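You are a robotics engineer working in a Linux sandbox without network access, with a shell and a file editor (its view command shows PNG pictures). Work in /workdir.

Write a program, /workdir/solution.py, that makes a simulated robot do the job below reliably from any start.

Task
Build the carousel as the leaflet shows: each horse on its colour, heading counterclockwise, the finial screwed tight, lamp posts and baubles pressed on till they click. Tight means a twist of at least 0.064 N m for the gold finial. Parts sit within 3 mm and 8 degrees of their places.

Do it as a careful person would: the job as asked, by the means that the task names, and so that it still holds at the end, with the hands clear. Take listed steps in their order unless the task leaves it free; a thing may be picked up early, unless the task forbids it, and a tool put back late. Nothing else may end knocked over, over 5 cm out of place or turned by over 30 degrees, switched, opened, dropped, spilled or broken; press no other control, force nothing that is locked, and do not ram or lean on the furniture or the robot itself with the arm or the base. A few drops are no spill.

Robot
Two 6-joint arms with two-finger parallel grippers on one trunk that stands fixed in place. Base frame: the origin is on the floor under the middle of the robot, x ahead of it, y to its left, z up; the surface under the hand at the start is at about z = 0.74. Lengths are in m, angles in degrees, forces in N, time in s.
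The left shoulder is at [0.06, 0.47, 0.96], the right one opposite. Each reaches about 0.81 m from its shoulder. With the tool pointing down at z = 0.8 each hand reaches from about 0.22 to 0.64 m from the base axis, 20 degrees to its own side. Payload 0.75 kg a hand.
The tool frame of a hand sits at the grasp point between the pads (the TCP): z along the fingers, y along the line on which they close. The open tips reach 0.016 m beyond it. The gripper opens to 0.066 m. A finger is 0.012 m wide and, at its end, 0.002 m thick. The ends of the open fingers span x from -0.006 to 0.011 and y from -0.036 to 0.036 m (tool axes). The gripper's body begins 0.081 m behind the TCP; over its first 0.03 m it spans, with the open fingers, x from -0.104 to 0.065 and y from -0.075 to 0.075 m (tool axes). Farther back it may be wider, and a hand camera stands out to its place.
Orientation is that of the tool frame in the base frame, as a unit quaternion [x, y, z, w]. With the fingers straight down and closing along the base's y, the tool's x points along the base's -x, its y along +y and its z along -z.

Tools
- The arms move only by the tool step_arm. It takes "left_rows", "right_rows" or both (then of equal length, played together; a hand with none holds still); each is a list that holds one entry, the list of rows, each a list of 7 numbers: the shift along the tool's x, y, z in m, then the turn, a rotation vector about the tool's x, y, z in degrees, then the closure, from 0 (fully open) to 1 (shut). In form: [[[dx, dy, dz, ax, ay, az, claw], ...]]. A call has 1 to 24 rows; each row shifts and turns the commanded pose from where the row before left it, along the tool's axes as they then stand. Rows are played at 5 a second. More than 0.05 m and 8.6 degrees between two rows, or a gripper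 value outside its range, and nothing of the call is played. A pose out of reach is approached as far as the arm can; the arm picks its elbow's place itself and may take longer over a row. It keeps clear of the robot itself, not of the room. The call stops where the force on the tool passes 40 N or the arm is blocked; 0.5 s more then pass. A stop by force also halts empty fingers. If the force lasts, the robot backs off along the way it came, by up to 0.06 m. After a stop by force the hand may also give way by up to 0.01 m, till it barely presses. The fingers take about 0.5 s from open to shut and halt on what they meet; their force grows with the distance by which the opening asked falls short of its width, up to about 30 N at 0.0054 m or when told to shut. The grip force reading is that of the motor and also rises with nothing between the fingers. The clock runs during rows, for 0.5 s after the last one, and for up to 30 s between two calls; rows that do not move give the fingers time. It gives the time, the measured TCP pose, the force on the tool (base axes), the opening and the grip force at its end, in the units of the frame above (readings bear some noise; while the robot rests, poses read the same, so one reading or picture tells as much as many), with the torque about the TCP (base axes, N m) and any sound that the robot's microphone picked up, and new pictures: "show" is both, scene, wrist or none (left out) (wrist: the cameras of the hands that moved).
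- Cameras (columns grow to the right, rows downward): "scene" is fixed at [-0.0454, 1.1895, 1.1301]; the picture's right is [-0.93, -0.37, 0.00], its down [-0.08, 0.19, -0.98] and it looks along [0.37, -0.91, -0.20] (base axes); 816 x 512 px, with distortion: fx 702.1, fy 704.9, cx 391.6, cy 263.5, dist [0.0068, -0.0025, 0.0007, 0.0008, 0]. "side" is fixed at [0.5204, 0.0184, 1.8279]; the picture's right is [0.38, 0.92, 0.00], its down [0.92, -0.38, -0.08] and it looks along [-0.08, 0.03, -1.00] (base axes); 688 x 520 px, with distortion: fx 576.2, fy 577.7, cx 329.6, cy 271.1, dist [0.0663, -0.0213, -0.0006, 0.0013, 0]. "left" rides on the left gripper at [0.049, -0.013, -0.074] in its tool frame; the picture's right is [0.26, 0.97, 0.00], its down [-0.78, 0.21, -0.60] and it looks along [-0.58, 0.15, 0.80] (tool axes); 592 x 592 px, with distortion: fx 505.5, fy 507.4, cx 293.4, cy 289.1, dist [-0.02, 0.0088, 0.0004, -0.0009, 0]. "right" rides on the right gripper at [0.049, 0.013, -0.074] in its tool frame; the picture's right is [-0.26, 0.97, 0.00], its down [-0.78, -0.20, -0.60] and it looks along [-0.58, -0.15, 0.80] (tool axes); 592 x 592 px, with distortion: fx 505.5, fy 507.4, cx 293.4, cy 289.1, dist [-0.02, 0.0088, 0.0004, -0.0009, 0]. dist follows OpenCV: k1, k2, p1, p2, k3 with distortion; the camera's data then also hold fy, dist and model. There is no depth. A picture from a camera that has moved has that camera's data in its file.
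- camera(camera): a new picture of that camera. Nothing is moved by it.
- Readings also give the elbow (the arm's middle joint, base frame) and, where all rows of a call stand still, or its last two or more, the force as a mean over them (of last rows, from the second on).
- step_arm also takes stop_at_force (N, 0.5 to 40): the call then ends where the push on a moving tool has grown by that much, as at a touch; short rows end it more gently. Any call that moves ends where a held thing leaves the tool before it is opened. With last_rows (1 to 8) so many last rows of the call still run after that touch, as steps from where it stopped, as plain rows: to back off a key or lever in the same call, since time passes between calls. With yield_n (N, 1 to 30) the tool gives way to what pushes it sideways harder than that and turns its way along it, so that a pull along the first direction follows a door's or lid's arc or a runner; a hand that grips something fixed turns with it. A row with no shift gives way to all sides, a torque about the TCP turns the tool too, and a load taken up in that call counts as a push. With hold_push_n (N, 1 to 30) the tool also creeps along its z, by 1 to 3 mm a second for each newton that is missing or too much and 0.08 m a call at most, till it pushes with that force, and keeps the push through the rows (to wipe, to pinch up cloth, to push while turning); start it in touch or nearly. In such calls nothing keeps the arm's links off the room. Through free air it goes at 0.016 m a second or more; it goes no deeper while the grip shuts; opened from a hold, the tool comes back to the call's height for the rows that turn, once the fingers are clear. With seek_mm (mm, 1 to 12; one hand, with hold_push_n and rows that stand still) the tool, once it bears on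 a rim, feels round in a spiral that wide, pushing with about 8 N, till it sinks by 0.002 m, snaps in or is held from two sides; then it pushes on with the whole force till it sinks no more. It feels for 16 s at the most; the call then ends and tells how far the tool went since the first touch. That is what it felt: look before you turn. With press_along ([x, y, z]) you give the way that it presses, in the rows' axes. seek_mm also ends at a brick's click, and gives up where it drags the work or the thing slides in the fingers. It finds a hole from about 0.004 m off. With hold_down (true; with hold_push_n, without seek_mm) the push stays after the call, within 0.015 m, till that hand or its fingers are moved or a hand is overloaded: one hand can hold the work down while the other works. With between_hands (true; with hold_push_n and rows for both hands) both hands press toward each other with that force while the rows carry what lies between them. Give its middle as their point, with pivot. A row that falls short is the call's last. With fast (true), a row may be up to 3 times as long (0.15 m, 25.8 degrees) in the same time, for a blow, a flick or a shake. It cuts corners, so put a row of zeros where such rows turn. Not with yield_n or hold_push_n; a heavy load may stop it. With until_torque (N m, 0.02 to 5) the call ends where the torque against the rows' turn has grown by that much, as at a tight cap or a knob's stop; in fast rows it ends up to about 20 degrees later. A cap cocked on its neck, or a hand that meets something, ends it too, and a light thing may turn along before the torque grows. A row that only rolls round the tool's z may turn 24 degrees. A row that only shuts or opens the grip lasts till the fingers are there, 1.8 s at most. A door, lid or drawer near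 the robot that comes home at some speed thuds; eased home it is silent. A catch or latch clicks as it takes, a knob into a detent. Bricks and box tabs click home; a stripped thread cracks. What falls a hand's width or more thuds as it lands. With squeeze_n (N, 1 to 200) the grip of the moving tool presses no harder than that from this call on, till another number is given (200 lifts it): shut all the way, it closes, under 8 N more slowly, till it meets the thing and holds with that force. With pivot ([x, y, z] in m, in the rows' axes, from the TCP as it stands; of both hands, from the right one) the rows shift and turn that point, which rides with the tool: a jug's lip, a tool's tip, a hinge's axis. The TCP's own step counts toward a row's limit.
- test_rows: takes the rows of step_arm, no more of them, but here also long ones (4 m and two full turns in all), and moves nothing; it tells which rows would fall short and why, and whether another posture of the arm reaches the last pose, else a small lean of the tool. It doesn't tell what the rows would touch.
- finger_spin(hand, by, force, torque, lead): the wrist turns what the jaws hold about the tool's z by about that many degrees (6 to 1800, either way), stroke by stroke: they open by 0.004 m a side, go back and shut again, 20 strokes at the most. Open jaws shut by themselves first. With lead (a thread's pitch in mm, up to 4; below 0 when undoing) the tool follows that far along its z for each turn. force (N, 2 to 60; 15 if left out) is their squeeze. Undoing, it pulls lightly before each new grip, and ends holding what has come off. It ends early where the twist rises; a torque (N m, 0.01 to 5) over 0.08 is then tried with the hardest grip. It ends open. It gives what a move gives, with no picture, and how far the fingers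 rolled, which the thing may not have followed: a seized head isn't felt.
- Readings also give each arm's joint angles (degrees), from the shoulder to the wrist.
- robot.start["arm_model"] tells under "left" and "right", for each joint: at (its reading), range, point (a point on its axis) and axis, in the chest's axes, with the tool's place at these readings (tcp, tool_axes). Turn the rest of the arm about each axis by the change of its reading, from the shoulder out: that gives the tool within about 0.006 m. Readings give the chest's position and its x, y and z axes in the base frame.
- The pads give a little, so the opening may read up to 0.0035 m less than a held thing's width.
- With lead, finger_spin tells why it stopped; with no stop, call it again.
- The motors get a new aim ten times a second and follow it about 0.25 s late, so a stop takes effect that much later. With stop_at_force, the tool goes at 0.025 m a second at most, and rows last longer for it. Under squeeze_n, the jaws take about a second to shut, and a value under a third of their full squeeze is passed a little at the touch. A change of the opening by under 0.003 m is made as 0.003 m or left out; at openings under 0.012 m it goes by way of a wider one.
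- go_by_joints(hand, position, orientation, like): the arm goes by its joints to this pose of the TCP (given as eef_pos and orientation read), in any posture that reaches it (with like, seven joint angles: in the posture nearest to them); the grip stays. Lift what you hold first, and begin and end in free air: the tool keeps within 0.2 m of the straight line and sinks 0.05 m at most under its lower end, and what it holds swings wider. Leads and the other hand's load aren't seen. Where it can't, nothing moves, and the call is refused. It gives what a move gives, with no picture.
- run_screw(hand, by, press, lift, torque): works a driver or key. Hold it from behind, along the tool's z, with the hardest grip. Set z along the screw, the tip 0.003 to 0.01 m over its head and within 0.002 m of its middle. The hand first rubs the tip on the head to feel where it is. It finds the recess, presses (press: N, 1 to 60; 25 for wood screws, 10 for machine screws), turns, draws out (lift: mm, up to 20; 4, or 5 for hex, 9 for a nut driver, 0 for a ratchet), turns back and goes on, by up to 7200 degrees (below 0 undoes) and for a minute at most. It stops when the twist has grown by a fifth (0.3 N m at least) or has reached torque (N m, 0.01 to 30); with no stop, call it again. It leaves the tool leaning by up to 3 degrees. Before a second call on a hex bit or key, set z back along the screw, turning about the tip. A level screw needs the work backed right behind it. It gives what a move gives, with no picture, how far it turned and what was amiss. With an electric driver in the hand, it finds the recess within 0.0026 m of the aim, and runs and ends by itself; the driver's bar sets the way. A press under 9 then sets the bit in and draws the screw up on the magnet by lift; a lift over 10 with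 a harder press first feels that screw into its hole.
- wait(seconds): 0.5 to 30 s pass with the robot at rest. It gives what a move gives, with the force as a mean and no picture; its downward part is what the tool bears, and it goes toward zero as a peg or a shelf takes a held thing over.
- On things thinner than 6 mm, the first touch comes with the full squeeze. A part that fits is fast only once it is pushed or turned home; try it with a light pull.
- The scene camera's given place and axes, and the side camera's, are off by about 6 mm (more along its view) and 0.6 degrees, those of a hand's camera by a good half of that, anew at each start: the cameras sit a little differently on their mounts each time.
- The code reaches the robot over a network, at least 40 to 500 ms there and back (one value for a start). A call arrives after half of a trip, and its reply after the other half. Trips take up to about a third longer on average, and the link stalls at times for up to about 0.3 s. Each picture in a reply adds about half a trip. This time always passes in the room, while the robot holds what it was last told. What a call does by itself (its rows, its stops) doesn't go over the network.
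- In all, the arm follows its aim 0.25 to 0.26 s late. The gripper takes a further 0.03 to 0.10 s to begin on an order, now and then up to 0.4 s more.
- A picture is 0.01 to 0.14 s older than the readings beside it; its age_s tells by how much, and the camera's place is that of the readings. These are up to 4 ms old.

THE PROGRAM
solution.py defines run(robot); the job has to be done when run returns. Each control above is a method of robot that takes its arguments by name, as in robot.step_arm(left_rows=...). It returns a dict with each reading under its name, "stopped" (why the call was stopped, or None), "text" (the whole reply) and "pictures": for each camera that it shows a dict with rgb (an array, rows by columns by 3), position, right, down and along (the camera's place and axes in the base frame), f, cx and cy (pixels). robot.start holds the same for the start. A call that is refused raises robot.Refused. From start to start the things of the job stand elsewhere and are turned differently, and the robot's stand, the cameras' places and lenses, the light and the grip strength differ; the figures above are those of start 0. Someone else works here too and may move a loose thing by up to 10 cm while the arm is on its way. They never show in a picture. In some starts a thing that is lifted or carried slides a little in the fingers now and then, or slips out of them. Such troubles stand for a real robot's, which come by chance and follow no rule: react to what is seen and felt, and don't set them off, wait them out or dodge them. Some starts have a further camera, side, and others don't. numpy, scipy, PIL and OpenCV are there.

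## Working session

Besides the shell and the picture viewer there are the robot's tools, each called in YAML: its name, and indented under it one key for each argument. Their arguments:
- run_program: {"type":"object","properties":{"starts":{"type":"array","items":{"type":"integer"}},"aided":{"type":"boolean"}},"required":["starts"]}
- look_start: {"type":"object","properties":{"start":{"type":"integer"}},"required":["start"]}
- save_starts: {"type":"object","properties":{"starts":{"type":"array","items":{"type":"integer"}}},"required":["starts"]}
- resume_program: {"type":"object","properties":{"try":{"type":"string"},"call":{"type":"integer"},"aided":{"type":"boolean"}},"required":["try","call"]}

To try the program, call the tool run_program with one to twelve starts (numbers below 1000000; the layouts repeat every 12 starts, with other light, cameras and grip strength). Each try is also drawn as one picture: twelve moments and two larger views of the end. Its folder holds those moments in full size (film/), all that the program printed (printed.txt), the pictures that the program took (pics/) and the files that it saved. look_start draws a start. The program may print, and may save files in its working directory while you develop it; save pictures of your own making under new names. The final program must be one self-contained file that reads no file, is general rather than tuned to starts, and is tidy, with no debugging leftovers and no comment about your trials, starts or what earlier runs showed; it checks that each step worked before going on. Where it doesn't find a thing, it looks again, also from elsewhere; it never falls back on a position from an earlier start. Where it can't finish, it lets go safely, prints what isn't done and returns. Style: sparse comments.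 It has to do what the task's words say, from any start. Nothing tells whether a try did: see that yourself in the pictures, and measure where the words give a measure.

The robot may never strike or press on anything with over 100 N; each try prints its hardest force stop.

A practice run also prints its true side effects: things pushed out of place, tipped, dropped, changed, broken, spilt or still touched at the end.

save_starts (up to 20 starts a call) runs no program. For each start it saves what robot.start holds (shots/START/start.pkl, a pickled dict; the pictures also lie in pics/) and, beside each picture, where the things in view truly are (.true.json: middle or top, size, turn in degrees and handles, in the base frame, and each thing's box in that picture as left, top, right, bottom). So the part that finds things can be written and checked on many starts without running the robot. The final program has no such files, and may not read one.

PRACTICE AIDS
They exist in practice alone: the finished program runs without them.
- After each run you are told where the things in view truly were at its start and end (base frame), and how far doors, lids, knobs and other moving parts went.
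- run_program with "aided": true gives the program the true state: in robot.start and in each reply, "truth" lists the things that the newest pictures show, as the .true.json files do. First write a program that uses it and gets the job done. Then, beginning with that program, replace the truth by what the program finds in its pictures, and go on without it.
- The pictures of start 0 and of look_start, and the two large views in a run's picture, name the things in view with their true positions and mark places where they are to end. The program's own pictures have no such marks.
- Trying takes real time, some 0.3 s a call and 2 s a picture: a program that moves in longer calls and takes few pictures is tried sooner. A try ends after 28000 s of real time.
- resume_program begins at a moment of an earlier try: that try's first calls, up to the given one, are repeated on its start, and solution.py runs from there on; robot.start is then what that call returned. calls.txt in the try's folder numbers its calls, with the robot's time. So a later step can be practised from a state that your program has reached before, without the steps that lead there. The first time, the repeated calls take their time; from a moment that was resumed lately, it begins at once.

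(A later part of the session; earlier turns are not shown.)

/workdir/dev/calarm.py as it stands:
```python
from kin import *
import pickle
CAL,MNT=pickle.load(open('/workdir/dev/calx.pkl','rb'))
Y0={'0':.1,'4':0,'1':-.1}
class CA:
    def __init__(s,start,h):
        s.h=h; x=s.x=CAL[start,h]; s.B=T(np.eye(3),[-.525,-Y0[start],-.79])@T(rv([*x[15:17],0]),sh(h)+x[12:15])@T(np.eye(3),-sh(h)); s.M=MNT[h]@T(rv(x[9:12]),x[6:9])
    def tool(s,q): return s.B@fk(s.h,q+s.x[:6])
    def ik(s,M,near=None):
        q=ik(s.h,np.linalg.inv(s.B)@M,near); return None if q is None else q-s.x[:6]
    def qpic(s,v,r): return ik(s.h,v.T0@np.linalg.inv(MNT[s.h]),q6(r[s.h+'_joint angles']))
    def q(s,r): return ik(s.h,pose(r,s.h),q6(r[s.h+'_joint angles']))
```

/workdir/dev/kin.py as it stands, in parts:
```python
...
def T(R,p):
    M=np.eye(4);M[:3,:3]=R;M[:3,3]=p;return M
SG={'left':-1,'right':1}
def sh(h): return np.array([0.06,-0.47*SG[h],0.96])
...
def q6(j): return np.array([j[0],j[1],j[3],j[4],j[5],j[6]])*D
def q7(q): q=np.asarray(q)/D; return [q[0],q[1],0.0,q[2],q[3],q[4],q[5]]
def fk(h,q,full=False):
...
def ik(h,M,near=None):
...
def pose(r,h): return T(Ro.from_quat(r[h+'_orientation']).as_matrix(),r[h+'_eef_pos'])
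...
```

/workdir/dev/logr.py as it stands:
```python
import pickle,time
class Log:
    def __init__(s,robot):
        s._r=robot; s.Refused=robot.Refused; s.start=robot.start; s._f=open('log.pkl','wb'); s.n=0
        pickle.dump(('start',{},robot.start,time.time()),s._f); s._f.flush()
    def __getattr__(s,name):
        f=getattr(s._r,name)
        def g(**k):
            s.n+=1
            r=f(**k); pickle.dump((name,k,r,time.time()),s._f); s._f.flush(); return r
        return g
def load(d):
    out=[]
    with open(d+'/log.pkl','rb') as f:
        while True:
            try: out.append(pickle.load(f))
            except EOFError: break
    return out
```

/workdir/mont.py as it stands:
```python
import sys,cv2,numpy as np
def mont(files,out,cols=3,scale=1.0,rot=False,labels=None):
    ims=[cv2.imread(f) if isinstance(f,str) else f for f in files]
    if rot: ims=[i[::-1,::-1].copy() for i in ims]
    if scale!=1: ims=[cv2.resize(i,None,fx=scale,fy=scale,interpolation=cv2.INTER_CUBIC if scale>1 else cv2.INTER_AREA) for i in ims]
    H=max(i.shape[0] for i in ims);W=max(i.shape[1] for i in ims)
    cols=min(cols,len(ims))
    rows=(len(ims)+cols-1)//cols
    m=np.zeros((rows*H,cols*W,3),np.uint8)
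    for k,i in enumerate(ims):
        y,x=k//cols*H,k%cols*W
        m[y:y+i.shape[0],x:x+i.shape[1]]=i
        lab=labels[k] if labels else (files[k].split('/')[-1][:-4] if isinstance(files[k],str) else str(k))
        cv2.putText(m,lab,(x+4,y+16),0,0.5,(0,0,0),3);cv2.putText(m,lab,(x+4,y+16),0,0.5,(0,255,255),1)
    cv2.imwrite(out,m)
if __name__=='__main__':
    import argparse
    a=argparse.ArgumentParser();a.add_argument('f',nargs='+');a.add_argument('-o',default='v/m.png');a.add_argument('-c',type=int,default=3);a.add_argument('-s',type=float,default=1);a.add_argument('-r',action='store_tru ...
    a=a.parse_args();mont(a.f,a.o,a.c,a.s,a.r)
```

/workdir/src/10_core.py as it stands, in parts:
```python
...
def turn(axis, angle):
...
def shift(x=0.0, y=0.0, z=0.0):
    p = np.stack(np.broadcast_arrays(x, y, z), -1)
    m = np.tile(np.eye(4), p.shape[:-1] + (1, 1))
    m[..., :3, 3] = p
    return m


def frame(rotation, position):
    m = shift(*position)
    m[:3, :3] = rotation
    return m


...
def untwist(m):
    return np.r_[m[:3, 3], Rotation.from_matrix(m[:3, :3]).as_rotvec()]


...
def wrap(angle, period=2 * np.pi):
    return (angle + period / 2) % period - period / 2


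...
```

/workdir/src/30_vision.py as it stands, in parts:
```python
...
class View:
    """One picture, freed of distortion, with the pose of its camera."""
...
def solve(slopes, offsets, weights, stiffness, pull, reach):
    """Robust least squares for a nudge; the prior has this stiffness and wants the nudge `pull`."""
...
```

```bash
cd /workdir/dev; cat > fr2.py <<'EOF'
from kin import *
from logr import load
import pickle
np.set_printoptions(suppress=True,linewidth=200,precision=2)
def levers(h,q):
    M,J,e,w=fk(h,q,True); s=sh(h)
    ax=J[3:].T; pt=np.array([s,s,e,w,w,w]); g=np.array([0,0,-1.])
    # columns: upper arm, forearm, wrist mass, hand z offset, hand x offset
    F=np.zeros((6,4))
    for i in range(6):
        if i==1: F[i,0]=np.cross(e-s,g)@ax[i]
        if i in(1,2): F[i,1]=np.cross(w-e,g)@ax[i]
        F[i,2]=np.cross(M[:3,2],g)@ax[i]*.1; F[i,3]=np.cross(M[:3,0],g)@ax[i]*.1
    return F
data=[]
for run in ('004_start0','004_start1','004_start4','005_start0','005_start1','005_start4','006_start4'):
    L=load('../runs/'+run); last={h:q6(L[0][2][h+'_joint angles']) for h in SG}
    for name,k,r,t in L[1:]:
        if name=='go_by_joints':
            h=k['hand']; q=ik(h,pose(r,h),q6(r[h+'_joint angles'])); qa=ik(h,T(Ro.from_quat(k['orientation']).as_matrix(),k['position']),q)
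            if q is not None and qa is not None: data.append((run[-1],h,last[h],qa,q,np.array(r[h+'_contact_force'])))
        for h in SG:
            if h+'_joint angles' in r: last[h]=q6(r[h+'_joint angles'])
pickle.dump(data,open('fr.pkl','wb'))
for st in '014':
  for h in SG:
    d=[x for x in data if x[0]==st and x[1]==h]
    print(st,h,len(d))
    for j in range(6):
        A=[];b=[]
        for _,_,p,qa,q,f in d:
            if abs(qa[j]-p[j])<5*D or abs(q[4])<15*D: continue
            F=levers(h,q)[j]; s=np.sign(qa[j]-p[j]); A.append([*F,s,1]); b.append((q[j]-qa[j])/D)
        A=np.array(A);b=np.array(b)
        if len(b)<8: continue
        x=np.linalg.solve(A.T@A+1e-4*np.eye(6),A.T@b); print('   ',j,len(b),x,'rms',(A@x-b).std().round(3))
EOF
python3 fr2.py
```

```text
0 left 48
    0 21 [ 0.    0.    0.    0.   -0.32  0.03] rms 0.129
    1 41 [ 3.19 -1.18  0.1  -0.35 -0.77  0.82] rms 0.158
    2 39 [ 0.    5.11  1.95  1.   -0.59 -0.84] rms 0.196
    3 25 [ 0.    0.    6.08 -0.59 -0.3  -0.03] rms 0.223
    4 37 [ 0.    0.    1.82 -0.49 -0.26  0.03] rms 0.2
    5 32 [ 0.    0.    0.   -2.66 -0.29 -0.  ] rms 0.334
0 right 37
    0 25 [ 0.    0.    0.    0.   -0.17  0.01] rms 0.177
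    1 25 [ 4.43 -0.61 -1.5   2.5  -0.74  0.76] rms 0.161
    2 28 [ 0.    1.45  6.32 -7.09 -0.61 -0.61] rms 0.474
    3 24 [ 0.    0.    3.65  1.52 -0.37  0.04] rms 0.158
    4 27 [ 0.    0.    2.8   0.83 -0.19  0.03] rms 0.337
    5 29 [ 0.    0.   -0.   -2.26 -0.42 -0.12] rms 0.241
1 left 36
    0 20 [ 0.    0.    0.    0.   -0.19  0.01] rms 0.155
    1 26 [ 4.12  1.66  4.25 -0.53 -0.86 -0.2 ] rms 0.151
    2 29 [ 0.   -9.78 -2.59 -0.27 -0.64  3.45] rms 0.346
    3 22 [ 0.    0.    1.18 -0.97 -0.54  0.18] rms 0.541
    4 25 [ 0.    0.    3.43 -0.21 -0.27  0.03] rms 0.271
    5 24 [ 0.    0.    0.   -3.86 -0.58 -0.12] rms 0.514
1 right 53
    0 27 [ 0.    0.    0.    0.   -0.25 -0.02] rms 0.11
    1 43 [ 3.85 -1.41 -0.83  0.07 -0.74  0.76] rms 0.15
    2 42 [ 0.    2.53  2.5   0.31 -0.54 -0.15] rms 0.181
    3 31 [ 0.    0.    3.73 -0.97 -0.32  0.07] rms 0.48
    4 41 [ 0.    0.    0.28 -0.03 -0.19  0.06] rms 0.174
    5 41 [ 0.    0.    0.   -0.95 -0.45 -0.08] rms 0.341
4 left 75
    0 23 [ 0.    0.    0.    0.   -0.23  0.02] rms 0.135
    1 27 [ 4.35 -7.67 -4.48  1.09 -0.78  2.62] rms 0.179
    2 25 [ 0.    7.    7.06  0.05 -0.45 -1.55] rms 0.323
    3 23 [ 0.    0.    5.34  0.28 -0.2  -0.08] rms 0.263
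    4 26 [ 0.    0.    1.76 -2.62 -0.1  -0.12] rms 0.18
    5 69 [ 0.    0.   -0.    1.15 -0.39 -0.01] rms 0.691
4 right 31
    0 23 [ 0.    0.    0.    0.   -0.15  0.01] rms 0.094
    1 26 [ 3.25 -3.    3.71  2.24 -0.76  1.51] rms 0.158
    2 28 [ 0.    1.22  0.08 -5.52 -0.57 -0.26] rms 0.203
    3 22 [ 0.    0.    5.39 -0.42 -0.29 -0.04] rms 0.118
    4 25 [ 0.    0.    5.4   5.95 -0.22  0.44] rms 0.182
    5 24 [ 0.    0.   -0.    0.13 -0.34  0.02] rms 0.161
```

```bash
cd /workdir; cat > src/40_arm.py <<'EOF'

# ---------------------------------------------------------------- arms

UPPER_ARM, FOREARM, HAND = np.array([0.06, 0, 0.3]), 0.3, 0.1997
JOINT_LOW = np.array([-175, -104, 2, -175, -105, -175]) * DEG
JOINT_HIGH = np.array([175, 70, 178, 175, 126, 175]) * DEG
FULL_OPENING = 66 * MM
FRICTION = np.array([0.24, 0.78, 0.56, 0.25, 0.2, 0.33]) * DEG


def links(q):
    """Frames of the upper arm, the forearm and the tool, seen from the shoulder."""
    q = np.moveaxis(q, -1, 0)
    upper = turn(Z, q[0]) @ turn(Y, q[1])
    fore = upper @ shift(*UPPER_ARM) @ turn(Y, q[2])
    return upper, fore, fore @ shift(z=FOREARM) @ turn(Z, q[3]) @ turn(Y, q[4]) @ turn(Z, q[5]) @ shift(z=HAND)


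def angles(tool, near=None):
    """The joint angles of tool poses seen from the shoulder, with the wrist posture nearest to `near`."""
    wrist = tool[..., :3, 3] - HAND * tool[..., :3, 2]
    span, upper = norm(wrist, axis=-1), norm(UPPER_ARM)
    waist = np.arctan2(wrist[..., 1], wrist[..., 0])
    slope = np.arccos(wrist[..., 2] / span)
    lift = slope - np.arccos(np.clip((upper ** 2 + span ** 2 - FOREARM ** 2) / (2 * upper * span), -1, 1))
    droop = slope + np.arccos(np.clip((FOREARM ** 2 + span ** 2 - upper ** 2) / (2 * FOREARM * span), -1, 1))
    lift = lift - np.arctan2(UPPER_ARM[0], UPPER_ARM[2])
    rest = turn(Y, -droop) @ turn(Z, -waist) @ tool
    q = np.stack([waist, lift, droop - lift, np.arctan2(rest[..., 1, 2], rest[..., 0, 2]),
                  np.arccos(np.clip(rest[..., 2, 2], -1, 1)), np.arctan2(rest[..., 2, 1], -rest[..., 2, 0])], -1)
    flipped = wrap(q * (1, 1, 1, 1, -1, 1) + (0, 0, 0, np.pi, 0, np.pi))
    if near is None:
        flip = np.abs(q[..., 3]) > 110 * DEG
    else:
        flip = np.abs(wrap(flipped - near)).sum(-1) < np.abs(wrap(q - near)).sum(-1)
    return np.where(flip[..., None], flipped, q)


def sag(q):
    """How far the soft joints hang beyond their command under the arm's own weight."""
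    upper, fore, tool = links(q)
    hand = 0.1 * tool[..., :3, 2] - 0.03 * tool[..., :3, 0]
    outward = np.stack([np.cos(q[..., 0]), np.sin(q[..., 0]), 0 * q[..., 0]], -1)
    elbow, forearm, reach = ((v * outward).sum(-1) for v in (fore[..., :3, 3], FOREARM * fore[..., :3, 2], hand))
    moment = np.cross(hand, (0, 0, -1))
    pitch = (fore @ turn(Z, q[..., 3]))[..., :3, 1]
    return DEG * np.stack([0 * elbow, 3.8 * elbow + 1.5 * forearm + 0.5 * reach, 1.9 * forearm + 1.5 * reach,
                           4 * (moment * fore[..., :3, 2]).sum(-1), 2.5 * (moment * pitch).sum(-1),
                           5 * (moment * tool[..., :3, 2]).sum(-1)], -1)
EOF
cat > dev/exp.py <<'EOF'
from lib import *
import calarm,kin
from logr import Log
class EA:
    def __init__(s,robot,h,st):
        s.robot=robot; s.h=h; s.sg=np.array([1,1,1,1,1,1.]); s.sg[[0,3,5]]=kin.SG[h]; c=calarm.CA(st,h); s.sh=shift(*kin.sh(h)); s.base=c.B@s.sh; s.off=c.x[:6]*s.sg; s.mount=c.M; s.c=0
        s.note(robot.start); s.aim=s.q.copy(); s.dir=np.zeros(6)
    def note(s,r):
        s.r=r; j=kin.q6(r[s.h+'_joint angles'])*s.sg; s.q=angles(inv(s.sh)@kin.pose(r,s.h),j); s.F=np.array(r[s.h+'_contact_force']); return r
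    def tool(s,q=None): return s.base@links((s.q if q is None else q)+s.off)[2]
    def ik(s,M,near=None): return angles(inv(s.base)@M,near)-s.off
    def goq(s,q):
        M=s.sh@links(q)[2]; s.dir=np.sign(q-s.q)
        r=s.robot.go_by_joints(hand=s.h,position=list(M[:3,3]),orientation=list(Rotation.from_matrix(M[:3,:3]).as_quat()),like=kin.q7(q*s.sg)); s.aim=q.copy(); return s.note(r)
    def go(s,M):
        q=s.ik(M); return s.goq(q-sag(q)+FRICTION*np.sign(q-s.q))
    def play(s,qs,c=None,**k):
        if c is not None: s.c=c
        P=links(np.array([s.aim,*qs]))[2]; rows=[]
        for a,b in zip(P,P[1:]):
            v=untwist(inv(a)@b); rows.append([*map(float,v[:3]),*map(float,v[3:]/DEG),float(s.c)])
        r=s.robot.step_arm(**{s.h+'_rows':[rows]},**k); s.aim=np.array(qs[-1]); return s.note(r)
    def still(s,n=1,c=None,**k): return s.play([s.aim]*n,c,**k)
    def view(s):
        r=s.still(show='wrist'); v=View(r['pictures'][s.h]); v.pose=s.tool()@s.mount; return v
def which(robot):
    th=robot.start['truth']
    return {-0.045:'0',-0.145:'4',-0.245:'1'}[[t for t in th if t['name']=='purple horse'][0]['centre'][1]]
def toolpose(p,az,lean,roll=0): return frame(kin.tool(az,lean,roll),p)
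EOF
cat > solution.py <<'EOF'
import sys; sys.path.insert(0,'/workdir/dev')
from exp import *
def run(robot):
    robot=Log(robot); st=which(robot); A={h:EA(robot,h,st) for h in kin.SG}; y0=calarm.Y0[st]
    for h in A: A[h].go(toolpose([-.2,-.5*kin.SG[h]-y0,.26],0,0))
    a=A['right']; rng=np.random.default_rng(int(st))
    a.go(toolpose([0,-.03,.14],42,25)); q0=a.q.copy()
    def rep(tag): print(tag,'e',(a.q-a.aim-sag(a.q))/DEG,'dq',(a.q-q0)/DEG,a.F)
    rep('start')
    if st=='0':
        for sgn,n,step in ((1,22,.25),(-1,22,.25),(1,12,.6),(-1,12,.6),(1,30,.12)):
            for i in range(n): a.play([a.aim+sgn*step*FRICTION]); rep('step%+.2f'%(sgn*step))
    if st=='1':
        for name,amps in (('d6',[1.6,-1.4,1.2,-1.05,.9,-.75,0]),('d10',np.r_[np.linspace(1.7,.7,10)*(-1)**np.arange(10),0]),('h4',np.r_[np.repeat([1.6,-1.3,1.05,-.8],2),0]),('h8',np.r_[np.repeat(np.linspace(1.5,.6,8)*(-1)**np.arange(8),2),0]),('f22',np.r_[np.linspace(2.2,.8,22)*(-1)**np.arange(22),0])):
            for i in range(10):
                q=q0+rng.normal(size=6)*1.0*DEG; c=q-sag(q); a.play([c]*2)
                a.play([c+k*FRICTION for k in amps]); rep(name)
    if st=='4':
        for name,ks in (('a1',[-3,-3,1]),('a3',[-3,-3,-1,0,.6,1]),('a8',np.r_[-2,-2,np.linspace(-1,1,8)]),('b1',[3,3,-1]),('b3',[3,3,1,0,-.6,-1]),('c',[-6,-6,-4,-2,0,1])):
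            for i in range(10):
                q=q0+rng.normal(size=6)*1.0*DEG; c=q-sag(q)
                a.play([c+k*FRICTION for k in ks]); rep(name)
EOF
python3 - <<'EOF'
import sys; sys.path.insert(0,'/workdir/dev')
from exp import *
q=np.array([[.3,.4,.8,.2,1,-.5],[.3,.4,.8,.2,-.4,2.5]]); print(angles(links(q)[2])-q, sag(q)/DEG, np.abs(shift(*kin.sh('right'))@links(q[0])[2]-kin.fk('right',q[0])).max())
EOF
```

```text
[[-0.  0.  0.  0. -0. -0.]
 [-0.  0.  0. -0. -0.  0.]] [[ 0.    1.12  0.67 -0.1   0.24 -0.03]
 [ 0.    1.12  0.67  0.08  0.22  0.04]] 1.1102230246251565e-16
```

run_program:
  starts: [0,1,4]
  aided: true

```text
start 0: the program ran to its end; ended at 95 s after 101 calls; force stops 0; side effects: none; picture: runs/007_start0/film.png
truly, at the start (base frame, m): pink horse middle [0.371, -0.019, 0.784], turned 127.0 degrees; teal horse middle [0.383, 0.048, 0.784], turned -172.0 degrees; purple horse middle [0.53, -0.045, 0.789], turned -90.0 degrees; white horse middle [0.31, -0.138, 0.784], turned 173.0 degrees; lower column middle [0.474, -0.33, 0.765], turned -93.0 degrees; upper column middle [0.53, -0.195, 0.797], turned -90.0 degrees; striped canopy middle [0.39, 0.314, 0.772], turned -11.0 degrees; lamp post middle [0.653, -0.068, 0.753], turned -6.0 degrees; lamp post middle [0.578, -0.094, 0.759], turned -20.0 degrees; lamp post middle [0.605, 0.199, 0.759], turned -74.0 degrees; lamp post middle [0.578, -0.155, 0.759], turned 57.0 degrees; gold finial middle [0.404, 0.19, 0.752], turned 78.0 degrees; purple bauble middle [0.572, 0.396, 0.76], turned 142.0 degrees; purple bauble middle [0.627, 0.343, 0.763], turned -90.0 degrees; purple bauble middle [0.629, 0.073, 0.76], turned -143.0 degrees; purple bauble middle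 [0.666, 0.113, 0.748], turned -91.0 degrees
truly, at the end (base frame, m): pink horse middle [0.371, -0.019, 0.784], turned 127.0 degrees; teal horse middle [0.383, 0.048, 0.784], turned -172.0 degrees; purple horse middle [0.53, -0.045, 0.789], turned -90.0 degrees; white horse middle [0.31, -0.138, 0.784], turned 173.0 degrees; lower column middle [0.474, -0.33, 0.765], turned -93.0 degrees; upper column middle [0.53, -0.195, 0.797], turned -90.0 degrees; striped canopy middle [0.39, 0.314, 0.772], turned -11.0 degrees; lamp post middle [0.653, -0.068, 0.753], turned -6.0 degrees; lamp post middle [0.578, -0.094, 0.759], turned -20.0 degrees; lamp post middle [0.605, 0.199, 0.759], turned -74.0 degrees; lamp post middle [0.578, -0.155, 0.759], turned 57.0 degrees; gold finial middle [0.404, 0.19, 0.752], turned 78.0 degrees; purple bauble middle [0.572, 0.396, 0.76], turned 142.0 degrees; purple bauble middle [0.627, 0.343, 0.763], turned -90.0 degrees; purple bauble middle [0.629, 0.073, 0.76], turned -143.0 degrees; purple bauble middle [0.666, 0.113, 0.748], turned -91.0 degrees
  0.06 -2.22  0.43] [-5.4 -8.4 -0.5]
step+0.12 e [ 0.08 -3.43  6.49 -0.   -3.54 -0.2 ] dq [ 0.18 -1.19  4.35  0.33 -2.31  0.27] [-0.8 -2.  -0.8]
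step+0.12 e [ 0.1  -3.6   5.85 -0.03 -2.83 -0.09] dq [ 0.23 -1.27  3.77  0.33 -1.58  0.43] [-7.4 -7.5  0.9]
step+0.12 e [ 0.05 -3.19  4.81  0.01 -2.28 -0.15] dq [ 0.21 -0.77  2.8   0.4  -1.01  0.41] [-3.7 -5.7  1.8]
step+0.12 e [-0.07 -3.72  8.55  0.1  -4.5  -0.26] dq [ 0.12 -1.2   6.61  0.52 -3.2   0.33] [-1.3 -1.5 -2.7]
step+0.12 e [-0.01 -3.56  7.26 -0.13 -3.87 -0.24] dq [ 0.21 -0.95  5.39  0.33 -2.55  0.39] [-4.  -4.4 -2.2]
step+0.12 e [-0.06 -3.5   6.15 -0.13 -3.16 -0.2 ] dq [ 0.19 -0.8   4.34  0.36 -1.82  0.48] [-6.4 -7.7 -1.5]
step+0.12 e [-0.09 -2.76  4.09  0.03 -1.99 -0.36] dq [ 0.19  0.05  2.35  0.54 -0.62  0.35] [-5.1 -6.5  1.2]
step+0.12 e [-0.11 -3.21  6.05 -0.   -3.68 -0.4 ] dq [ 0.19 -0.31  4.38  0.54 -2.29  0.36] [3.7 4.4 0.7]
step+0.12 e [-0.13 -3.1   5.16 -0.09 -2.83 -0.16] dq [ 0.2  -0.11  3.56  0.48 -1.41  0.63] [-6.1 -6.6 -0.3]
step+0.12 e [-0.21 -2.55  6.37 -0.08 -3.72 -0.17] dq [ 0.15  0.54  4.83  0.52 -2.29  0.66] [ 8.8 10.2 -1.3]
step+0.12 e [-0.46 -2.92  4.48 -0.21 -2.38 -0.09] dq [-0.07  0.26  3.01  0.42 -0.92  0.78] [-4.1 -5.2  1.6]
step+0.12 e [-0.01 -1.89  3.52  0.06 -2.17 -0.26] dq [ 0.41  1.39  2.11  0.72 -0.69  0.65] [2.4 2.6 0.2]
step+0.12 e [-0.04 -1.44  3.88  0.02 -2.49 -0.37] dq [ 0.4   1.94  2.54  0.71 -0.98  0.58] [ 7.2  7.6 -1.5]
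step+0.12 e [-0.03 -2.91  4.68 -0.06 -2.53 -0.3 ] dq [ 0.44  0.56  3.41  0.66 -1.    0.69] [-4.5 -7.2  0.1]
step+0.12 e [-0.05 -3.05  4.85 -0.11 -2.99 -0.33] dq [ 0.45  0.5   3.64  0.64 -1.43  0.7 ] [1.4 2.3 1.3]
step+0.12 e [-0.15 -2.88  5.78  0.25 -3.4  -0.54] dq [ 0.39  0.77  4.64  1.03 -1.82  0.53] [ 6.   6.8 -0.8]
step+0.12 e [-0.12 -3.34  6.27  0.24 -3.15 -0.12] dq [ 0.44  0.4   5.2   1.05 -1.55  1.  ] [-5.5 -6.6 -0.5]
step+0.12 e [-0.14 -2.96  5.12  0.06 -2.77 -0.02] dq [ 0.45  0.87  4.12  0.9  -1.15  1.13] [3.  5.3 0. ]
step+0.12 e [-0.32 -2.78  6.63  0.17 -3.75 -0.14] dq [ 0.3   1.15  5.69  1.04 -2.11  1.05] [ 8.7 10.7 -2.4]
step+0.12 e [-0.27 -2.79  4.05  0.07 -1.98 -0.28] dq [ 0.38  1.23  3.18  0.96 -0.31  0.95] [-5.5 -6.8  1. ]
step+0.12 e [-0.22 -0.49 -0.3  -0.04  0.03 -0.23] dq [ 0.46  3.64 -1.11  0.89  1.73  1.04] [2.  1.4 0.5]
step+0.12 e [-0.27 -1.33  3.37 -0.05 -2.19 -0.21] dq [ 0.44  2.89  2.63  0.91 -0.47  1.09] [ 5.6  6.9 -1.1]
step+0.12 e [-0.5  -1.7   1.98 -0.08 -0.88 -0.13] dq [0.23 2.61 1.31 0.91 0.86 1.22] [-4.3 -5.7  0.5]

start 1: the program crashed; ended at 22 s after 14 calls; force stops 0; side effects: none; picture: runs/007_start1/film.png
truly, at the start (base frame, m): pink horse middle [0.318, -0.239, 0.784], turned -108.0 degrees; teal horse middle [0.355, -0.107, 0.784], turned 8.0 degrees; purple horse middle [0.53, -0.245, 0.789], turned -90.0 degrees; white horse middle [0.325, -0.159, 0.784], turned -109.0 degrees; lower column middle [0.462, -0.452, 0.765], turned -54.0 degrees; upper column middle [0.355, -0.412, 0.757], turned -67.0 degrees; striped canopy middle [0.427, 0.092, 0.775], turned 3.0 degrees; lamp post middle [0.629, -0.318, 0.759], turned -18.0 degrees; lamp post middle [0.676, -0.306, 0.747], turned 38.0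 degrees; lamp post middle [0.642, -0.192, 0.759], turned 58.0 degrees; lamp post middle [0.606, -0.402, 0.759], turned -65.0 degrees; gold finial middle [0.498, 0.212, 0.764], turned -125.0 degrees; purple bauble middle [0.565, 0.167, 0.76], turned 21.0 degrees; purple bauble middle [0.629, 0.172, 0.76], turned 72.0 degrees; purple bauble middle [0.638, -0.081, 0.76], turned -20.0 degrees; purple bauble middle [0.602, 0.09, 0.76], turned -58.0 degrees
truly, at the end (base frame, m): pink horse middle [0.318, -0.239, 0.784], turned -108.0 degrees; teal horse middle [0.355, -0.107, 0.784], turned 8.0 degrees; purple horse middle [0.53, -0.245, 0.789], turned -90.0 degrees; white horse middle [0.325, -0.159, 0.784], turned -109.0 degrees; lower column middle [0.462, -0.452, 0.765], turned -54.0 degrees; upper column middle [0.355, -0.412, 0.757], turned -67.0 degrees; striped canopy middle [0.427, 0.092, 0.775], turned 3.0 degrees; lamp post middle [0.629, -0.318, 0.759], turned -18.0 degrees; lamp post middle [0.676, -0.306, 0.747], turned 38.0 degrees; lamp post middle [0.642, -0.192, 0.759], turned 58.0 degrees; lamp post middle [0.606, -0.402, 0.759], turned -65.0 degrees; gold finial middle [0.498, 0.212, 0.764], turned -125.0 degrees; purple bauble middle [0.565, 0.167, 0.76], turned 21.0 degrees; purple bauble middle [0.629, 0.172, 0.76], turned 72.0 degrees; purple bauble middle [0.638, -0.081, 0.76], turned -20.0 degrees; purple bauble middle [0.602, 0.09, 0.76], turned -58.0 degrees
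start e [-0.07 -0.79  0.44  0.1   0.36  0.06] dq [0. 0. 0. 0. 0. 0.] [-9.1 -6.4 -1. ]
d6 e [-0.13 -0.07  0.05 -0.01  0.1   0.  ] dq [ 0.21  0.75  0.38 -1.31  1.    0.45] [-0.7 -1.5 -0.1]
d6 e [ 0.27  0.12  0.19 -0.22 -0.14  0.18] dq [-0.27  0.7   0.55  0.08 -0.11  0.73] [ 0.5  1.  -2.5]
d6 e [ 0.26  0.2   0.3  -0.27 -0.15  0.14] dq [-0.48  0.04 -0.19  0.33 -0.11 -0.15] [ 5.2  4.4 -1.5]
d6 e [ 0.24  0.05  0.3   0.03 -0.43 -0.1 ] dq [-0.54 -0.2   0.31 -0.25  0.86  0.9 ] [ 2.9  2.9 -0.6]
d6 e [ 0.09  0.23  0.29  0.03 -0.23  0.12] dq [-2.62 -1.66  0.12 -0.39 -0.01  0.34] [ 5.1  3.2 -0.7]
Traceback (most recent call last):
  File "solution.py", line 16, in run
    q=q0+rng.normal(size=6)*1.0*DEG; c=q-sag(q); a.play([c]*2)
                                                 ~~~~~~^^^^^^^
  File "/workdir/dev/exp.py", line 22, in play
    r=s.robot.step_arm(**{s.h+'_rows':[rows]},**k); s.aim=np.array(qs[-1]); return s.note(r)
  File "/workdir/dev/logr.py", line 10, in g
    r=f(**k); pickle.dump((name,k,r,time.time()),s._f); s._f.flush(); return r
Refused: row 1 steps farther than a row can; nothing moved

start 4: the program crashed; ended at 6 s after 4 calls; force stops 0; side effects: none; picture: runs/007_start4/film.png
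truly, at the start (base frame, m): pink horse middle [0.403, -0.268, 0.784], turned 68.0 degrees; teal horse middle [0.465, -0.145, 0.789], turned -90.0 degrees; purple horse middle [0.53, -0.145, 0.789], turned -90.0 degrees; white horse middle [0.53, -0.23, 0.789], turned -90.0 degrees; lower column middle [0.329, -0.373, 0.765], turned -146.0 degrees; upper column middle [0.341, -0.063, 0.792], turned 151.0 degrees; striped canopy middle [0.51, 0.18, 0.775], turned -90.0 degrees; lamp post middle [0.656, -0.185, 0.753], turned -60.0 degrees; lamp post middle [0.625, -0.068, 0.759], turned -22.0 degrees; lamp post middle [0.64, -0.222, 0.759], turned -74.0 degrees; lamp post middle [0.615, -0.302, 0.759], turned -3.0 degrees; gold finial middle [0.475, 0.308, 0.764], turned -32.0 degrees; purple bauble middle [0.611, 0.281, 0.76], turned 17.0 degrees; purple bauble middle [0.564, 0.297, 0.76], turned 66.0 degrees; purple bauble middle [0.682, 0.232, 0.748], turned 82.0 degrees; purple bauble middle [0.637, 0.094, 0.76], turned -37.0 degrees
truly, at the end (base frame, m): pink horse middle [0.403, -0.268, 0.784], turned 68.0 degrees; teal horse middle [0.465, -0.145, 0.789], turned -90.0 degrees; purple horse middle [0.53, -0.145, 0.789], turned -90.0 degrees; white horse middle [0.53, -0.23, 0.789], turned -90.0 degrees; lower column middle [0.329, -0.373, 0.765], turned -146.0 degrees; upper column middle [0.341, -0.063, 0.792], turned 151.0 degrees; striped canopy middle [0.51, 0.18, 0.775], turned -90.0 degrees; lamp post middle [0.656, -0.185, 0.753], turned -60.0 degrees; lamp post middle [0.625, -0.068, 0.759], turned -22.0 degrees; lamp post middle [0.64, -0.222, 0.759], turned -74.0 degrees; lamp post middle [0.615, -0.302, 0.759], turned -3.0 degrees; gold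 finial middle [0.475, 0.308, 0.764], turned -32.0 degrees; purple bauble middle [0.611, 0.281, 0.76], turned 17.0 degrees; purple bauble middle [0.564, 0.297, 0.76], turned 66.0 degrees; purple bauble middle [0.682, 0.232, 0.748], turned 82.0 degrees; purple bauble middle [0.637, 0.094, 0.76], turned -37.0 degrees
start e [ 0.18 -1.03  0.75  0.08 -0.07 -0.39] dq [0. 0. 0. 0. 0. 0.] [-11.   -9.3  -1.7]
Traceback (most recent call last):
  File "solution.py", line 22, in run
    a.play([c+k*FRICTION for k in ks]); rep(name)
    ~~~~~~^^^^^^^^^^^^^^^^^^^^^^^^^^^^
  File "/workdir/dev/exp.py", line 22, in play
    r=s.robot.step_arm(**{s.h+'_rows':[rows]},**k); s.aim=np.array(qs[-1]); return s.note(r)
  File "/workdir/dev/logr.py", line 10, in g
    r=f(**k); pickle.dump((name,k,r,time.time()),s._f); s._f.flush(); return r
Refused: row 3 steps farther than a row can; nothing moved
```

```bash
cd /workdir; sed -i 's/a.go(toolpose(\[0,-.03,.14\],42,25))/a.go(toolpose([-.03,-.11-y0,.13],38,25))/' solution.py; sed -i 's/^    rep(.start.)/    rep("start"); print(a.q\/DEG)/' solution.py; python3 - <<'EOF'
import sys; sys.path.insert(0,'/workdir/dev')
from exp import *
M=toolpose([.495,-.11,.92],38,25); print(angles(inv(shift(*kin.sh('right')))@M)/DEG)
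EOF
cat >> solution.py <<'EOF'
    print('\n'*30)
EOF
```

```text
[39.89 28.41 79.92 -1.1  46.69  2.47]
```

run_program:
  starts: [0,1,4]
  aided: true

```text
start 0: the program ran to its end; ended at 90 s after 101 calls; force stops 0; side effects: none; picture: runs/008_start0/film.png
truly, at the start (base frame, m): pink horse middle [0.371, -0.019, 0.784], turned 127.0 degrees; teal horse middle [0.383, 0.048, 0.784], turned -172.0 degrees; purple horse middle [0.53, -0.045, 0.789], turned -90.0 degrees; white horse middle [0.31, -0.138, 0.784], turned 173.0 degrees; lower column middle [0.474, -0.33, 0.765], turned -93.0 degrees; upper column middle [0.53, -0.195, 0.797], turned -90.0 degrees; striped canopy middle [0.39, 0.314, 0.772], turned -11.0 degrees; lamp post middle [0.653, -0.068, 0.753], turned -6.0 degrees; lamp post middle [0.578, -0.094, 0.759], turned -20.0 degrees; lamp post middle [0.605, 0.199, 0.759], turned -74.0 degrees; lamp post middle [0.578, -0.155, 0.759], turned 57.0 degrees; gold finial middle [0.404, 0.19, 0.752], turned 78.0 degrees; purple bauble middle [0.572, 0.396, 0.76], turned 142.0 degrees; purple bauble middle [0.627, 0.343, 0.763], turned -90.0 degrees; purple bauble middle [0.629, 0.073, 0.76], turned -143.0 degrees; purple bauble middle [0.666, 0.113, 0.748], turned -91.0 degrees
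truly, at the end (base frame, m): pink horse middle [0.371, -0.019, 0.784], turned 127.0 degrees; teal horse middle [0.383, 0.048, 0.784], turned -172.0 degrees; purple horse middle [0.53, -0.045, 0.789], turned -90.0 degrees; white horse middle [0.31, -0.138, 0.784], turned 173.0 degrees; lower column middle [0.474, -0.33, 0.765], turned -93.0 degrees; upper column middle [0.53, -0.195, 0.797], turned -90.0 degrees; striped canopy middle [0.39, 0.314, 0.772], turned -11.0 degrees; lamp post middle [0.653, -0.068, 0.753], turned -6.0 degrees; lamp post middle [0.578, -0.094, 0.759], turned -20.0 degrees; lamp post middle [0.605, 0.199, 0.759], turned -74.0 degrees; lamp post middle [0.578, -0.155, 0.759], turned 57.0 degrees; gold finial middle [0.404, 0.19, 0.752], turned 78.0 degrees; purple bauble middle [0.572, 0.396, 0.76], turned 142.0 degrees; purple bauble middle [0.627, 0.343, 0.763], turned -90.0 degrees; purple bauble middle [0.629, 0.073, 0.76], turned -143.0 degrees; purple bauble middle [0.666, 0.113, 0.748], turned -91.0 degrees
] dq [ 0.19  1.47 -0.13  0.21 -0.15 -0.09] [-0.1 -0.4 -1.6]
step+0.12 e [ 0.07 -0.13  0.05 -0.13  0.1  -0.16] dq [ 0.19  1.48 -0.14  0.2   0.22 -0.04] [ 0.  -0.3 -0.9]
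step+0.12 e [ 0.01 -0.21 -0.03 -0.04 -0.06 -0.3 ] dq [ 0.16  1.49 -0.15  0.32  0.08 -0.14] [-0.1  1.3 -0.2]
step+0.12 e [-0.01 -0.32 -0.05 -0.12 -0.25 -0.34] dq [ 0.18  1.48 -0.11  0.27 -0.07 -0.14] [-1.  -0.9 -0.5]
step+0.12 e [-0.02 -0.46 -0.04 -0.1  -0.07 -0.24] dq [ 0.19  1.43 -0.03  0.32  0.12 -0.01] [-3.6 -1.2  0.4]
step+0.12 e [-0.07 -0.53 -0.18  0.   -0.1  -0.27] dq [ 0.17  1.46 -0.1   0.45  0.12  0.01] [-0.7  0.3  1.9]
step+0.12 e [-0.1  -0.63 -0.22  0.06 -0.03 -0.46] dq [ 0.17  1.44 -0.07  0.54  0.22 -0.15] [ 0.7 -0.7  3. ]
step+0.12 e [-0.14 -0.71 -0.32  0.16 -0.08 -0.48] dq [ 0.16  1.46 -0.11  0.67  0.19 -0.12] [0.8 1.1 2.6]
step+0.12 e [-0.1  -0.61 -0.32  0.21 -0.04 -0.35] dq [ 0.22  1.65 -0.04  0.75  0.26  0.04] [-2.1 -3.   1.4]
step+0.12 e [-0.17 -0.67 -0.39  0.36 -0.13 -0.53] dq [ 0.19  1.69 -0.05  0.93  0.19 -0.09] [2.9 2.2 2.6]
step+0.12 e [-0.18 -0.47 -0.43  0.11  0.09 -0.5 ] dq [ 0.21  1.99 -0.02  0.71  0.43 -0.02] [-2.9 -3.7  0.5]
step+0.12 e [-0.23 -0.54 -0.53  0.09  0.08 -0.57] dq [ 0.18  2.01 -0.05  0.72  0.44 -0.06] [ 0.8 -0.6  2.7]
step+0.12 e [-0.26 -0.6  -0.51  0.23  0.02 -0.56] dq [ 0.18  2.04  0.03  0.89  0.4  -0.  ] [ 0.9 -0.4  1.9]
step+0.12 e [-0.28 -0.68 -0.53  0.19 -0.06 -0.59] dq [0.19 2.05 0.08 0.88 0.35 0.  ] [-0.2  0.1  3. ]
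step+0.12 e [-0.32 -0.68 -0.37  0.27 -0.21 -0.6 ] dq [0.18 2.15 0.3  0.99 0.23 0.03] [-0.4 -0.3  2.5]
step+0.12 e [-0.39 -0.76 -0.18  0.36 -0.38 -0.87] dq [ 0.14  2.16  0.56  1.11  0.08 -0.2 ] [1.6 0.2 3.3]
step+0.12 e [-0.35 -0.79 -0.03  0.11 -0.28 -0.57] dq [0.2  2.23 0.77 0.89 0.19 0.14] [2.6 1.5 2.9]
step+0.12 e [-0.4  -0.95  0.1   0.3  -0.35 -0.73] dq [0.18 2.16 0.97 1.11 0.16 0.03] [-0.2  0.9  1.8]
step+0.12 e [-0.39 -0.99  0.11  0.15 -0.36 -0.65] dq [0.23 2.21 1.05 0.99 0.17 0.14] [2.5 0.2 3.5]
step+0.12 e [-0.47 -1.    0.19  0.39 -0.44 -0.8 ] dq [0.18 2.29 1.2  1.26 0.11 0.03] [-0.7 -0.8  2.3]
step+0.12 e [-0.21 -0.81 -0.   -0.32  0.12 -0.07] dq [0.46 2.59 1.07 0.58 0.69 0.8 ] [-4.1 -3.6  0.9]
step+0.12 e [-0.25 -0.88  0.01 -0.22 -0.05 -0.09] dq [0.45 2.61 1.14 0.71 0.54 0.82] [ 0.1 -1.4  2.4]
step+0.12 e [-0.24 -0.86 -0.07 -0.2   0.04  0.03] dq [0.49 2.72 1.14 0.76 0.66 0.98] [-2.3 -2.4  1.8]
step+0.12 e [-0.28 -0.9  -0.14 -0.17  0.08 -0.06] dq [0.48 2.77 1.13 0.83 0.72 0.93] [-0.3 -0.4  3.1]

start 1: the program crashed; ended at 22 s after 14 calls; force stops 0; side effects: none; picture: runs/008_start1/film.png
truly, at the start (base frame, m): pink horse middle [0.318, -0.239, 0.784], turned -108.0 degrees; teal horse middle [0.355, -0.107, 0.784], turned 8.0 degrees; purple horse middle [0.53, -0.245, 0.789], turned -90.0 degrees; white horse middle [0.325, -0.159, 0.784], turned -109.0 degrees; lower column middle [0.462, -0.452, 0.765], turned -54.0 degrees; upper column middle [0.355, -0.412, 0.757], turned -67.0 degrees; striped canopy middle [0.427, 0.092, 0.775], turned 3.0 degrees; lamp post middle [0.629, -0.318, 0.759], turned -18.0 degrees; lamp post middle [0.676, -0.306, 0.747], turned 38.0 degrees; lamp post middle [0.642, -0.192, 0.759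], turned 58.0 degrees; lamp post middle [0.606, -0.402, 0.759], turned -65.0 degrees; gold finial middle [0.498, 0.212, 0.764], turned -125.0 degrees; purple bauble middle [0.565, 0.167, 0.76], turned 21.0 degrees; purple bauble middle [0.629, 0.172, 0.76], turned 72.0 degrees; purple bauble middle [0.638, -0.081, 0.76], turned -20.0 degrees; purple bauble middle [0.602, 0.09, 0.76], turned -58.0 degrees
truly, at the end (base frame, m): pink horse middle [0.318, -0.239, 0.784], turned -108.0 degrees; teal horse middle [0.355, -0.107, 0.784], turned 8.0 degrees; purple horse middle [0.53, -0.245, 0.789], turned -90.0 degrees; white horse middle [0.325, -0.159, 0.784], turned -109.0 degrees; lower column middle [0.462, -0.452, 0.765], turned -54.0 degrees; upper column middle [0.355, -0.412, 0.757], turned -67.0 degrees; striped canopy middle [0.427, 0.092, 0.775], turned 3.0 degrees; lamp post middle [0.629, -0.318, 0.759], turned -18.0 degrees; lamp post middle [0.676, -0.306, 0.747], turned 38.0 degrees; lamp post middle [0.642, -0.192, 0.759], turned 58.0 degrees; lamp post middle [0.606, -0.402, 0.759], turned -65.0 degrees; gold finial middle [0.498, 0.212, 0.764], turned -125.0 degrees; purple bauble middle [0.565, 0.167, 0.76], turned 21.0 degrees; purple bauble middle [0.629, 0.172, 0.76], turned 72.0 degrees; purple bauble middle [0.638, -0.081, 0.76], turned -20.0 degrees; purple bauble middle [0.602, 0.09, 0.76], turned -58.0 degrees
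start e [ 0.07 -0.82  0.59 -0.09  0.1  -0.14] dq [0. 0. 0. 0. 0. 0.] [-8.  -6.8 -0.6]
[39.44 29.27 78.49 -0.54 49.04  1.21]
d6 e [-0.16 -0.02 -0.08  0.03  0.3  -0.1 ] dq [ 0.19  0.8   0.25 -1.27  1.2   0.35] [-0.5 -1.9  0.2]
d6 e [ 0.24  0.22  0.19  0.14 -0.3  -0.14] dq [-0.3   0.8   0.55  0.43 -0.27  0.41] [ 1.2  1.  -1.9]
d6 e [ 0.25  0.37 -0.13 -0.02 -0.01 -0.  ] dq [-0.48  0.21 -0.61  0.58  0.03 -0.29] [ 5.1  5.  -2.3]
d6 e [ 0.25  0.04  0.38 -0.2  -0.35 -0.01] dq [-0.53 -0.21  0.39 -0.47  0.94  1.  ] [ 2.7  2.3 -1.3]
d6 e [ 0.12  0.19  0.05 -0.09 -0.06  0.02] dq [-2.59 -1.69 -0.13 -0.51  0.16  0.24] [2.2 2.3 0. ]
Traceback (most recent call last):
  File "solution.py", line 16, in run
    q=q0+rng.normal(size=6)*1.0*DEG; c=q-sag(q); a.play([c]*2)
                                                 ~~~~~~^^^^^^^
  File "/workdir/dev/exp.py", line 22, in play
    r=s.robot.step_arm(**{s.h+'_rows':[rows]},**k); s.aim=np.array(qs[-1]); return s.note(r)
  File "/workdir/dev/logr.py", line 10, in g
    r=f(**k); pickle.dump((name,k,r,time.time()),s._f); s._f.flush(); return r
Refused: row 1 steps farther than a row can; nothing moved

start 4: the program crashed; ended at 6 s after 4 calls; force stops 0; side effects: none; picture: runs/008_start4/film.png
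truly, at the start (base frame, m): pink horse middle [0.403, -0.268, 0.784], turned 68.0 degrees; teal horse middle [0.465, -0.145, 0.789], turned -90.0 degrees; purple horse middle [0.53, -0.145, 0.789], turned -90.0 degrees; white horse middle [0.53, -0.23, 0.789], turned -90.0 degrees; lower column middle [0.329, -0.373, 0.765], turned -146.0 degrees; upper column middle [0.341, -0.063, 0.792], turned 151.0 degrees; striped canopy middle [0.51, 0.18, 0.775], turned -90.0 degrees; lamp post middle [0.656, -0.185, 0.753], turned -60.0 degrees; lamp post middle [0.625, -0.068, 0.759], turned -22.0 degrees; lamp post middle [0.64, -0.222, 0.759], turned -74.0 degrees; lamp post middle [0.615, -0.302, 0.759], turned -3.0 degrees; gold finial middle [0.475, 0.308, 0.764], turned -32.0 degrees; purple bauble middle [0.611, 0.281, 0.76], turned 17.0 degrees; purple bauble middle [0.564, 0.297, 0.76], turned 66.0 degrees; purple bauble middle [0.682, 0.232, 0.748], turned 82.0 degrees; purple bauble middle [0.637, 0.094, 0.76], turned -37.0 degrees
truly, at the end (base frame, m): pink horse middle [0.403, -0.268, 0.784], turned 68.0 degrees; teal horse middle [0.465, -0.145, 0.789], turned -90.0 degrees; purple horse middle [0.53, -0.145, 0.789], turned -90.0 degrees; white horse middle [0.53, -0.23, 0.789], turned -90.0 degrees; lower column middle [0.329, -0.373, 0.765], turned -146.0 degrees; upper column middle [0.341, -0.063, 0.792], turned 151.0 degrees; striped canopy middle [0.51, 0.18, 0.775], turned -90.0 degrees; lamp post middle [0.656, -0.185, 0.753], turned -60.0 degrees; lamp post middle [0.625, -0.068, 0.759], turned -22.0 degrees; lamp post middle [0.64, -0.222, 0.759], turned -74.0 degrees; lamp post middle [0.615, -0.302, 0.759], turned -3.0 degrees; gold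 finial middle [0.475, 0.308, 0.764], turned -32.0 degrees; purple bauble middle [0.611, 0.281, 0.76], turned 17.0 degrees; purple bauble middle [0.564, 0.297, 0.76], turned 66.0 degrees; purple bauble middle [0.682, 0.232, 0.748], turned 82.0 degrees; purple bauble middle [0.637, 0.094, 0.76], turned -37.0 degrees
start e [ 0.01 -0.68  0.22  0.3   0.54 -0.34] dq [0. 0. 0. 0. 0. 0.] [-8.  -5.8 -0.6]
[39.83 27.14 81.76  1.06 44.    5.77]
Traceback (most recent call last):
  File "solution.py", line 22, in run
    a.play([c+k*FRICTION for k in ks]); rep(name)
    ~~~~~~^^^^^^^^^^^^^^^^^^^^^^^^^^^^
  File "/workdir/dev/exp.py", line 22, in play
    r=s.robot.step_arm(**{s.h+'_rows':[rows]},**k); s.aim=np.array(qs[-1]); return s.note(r)
  File "/workdir/dev/logr.py", line 10, in g
    r=f(**k); pickle.dump((name,k,r,time.time()),s._f); s._f.flush(); return r
Refused: row 3 steps farther than a row can; nothing moved
```

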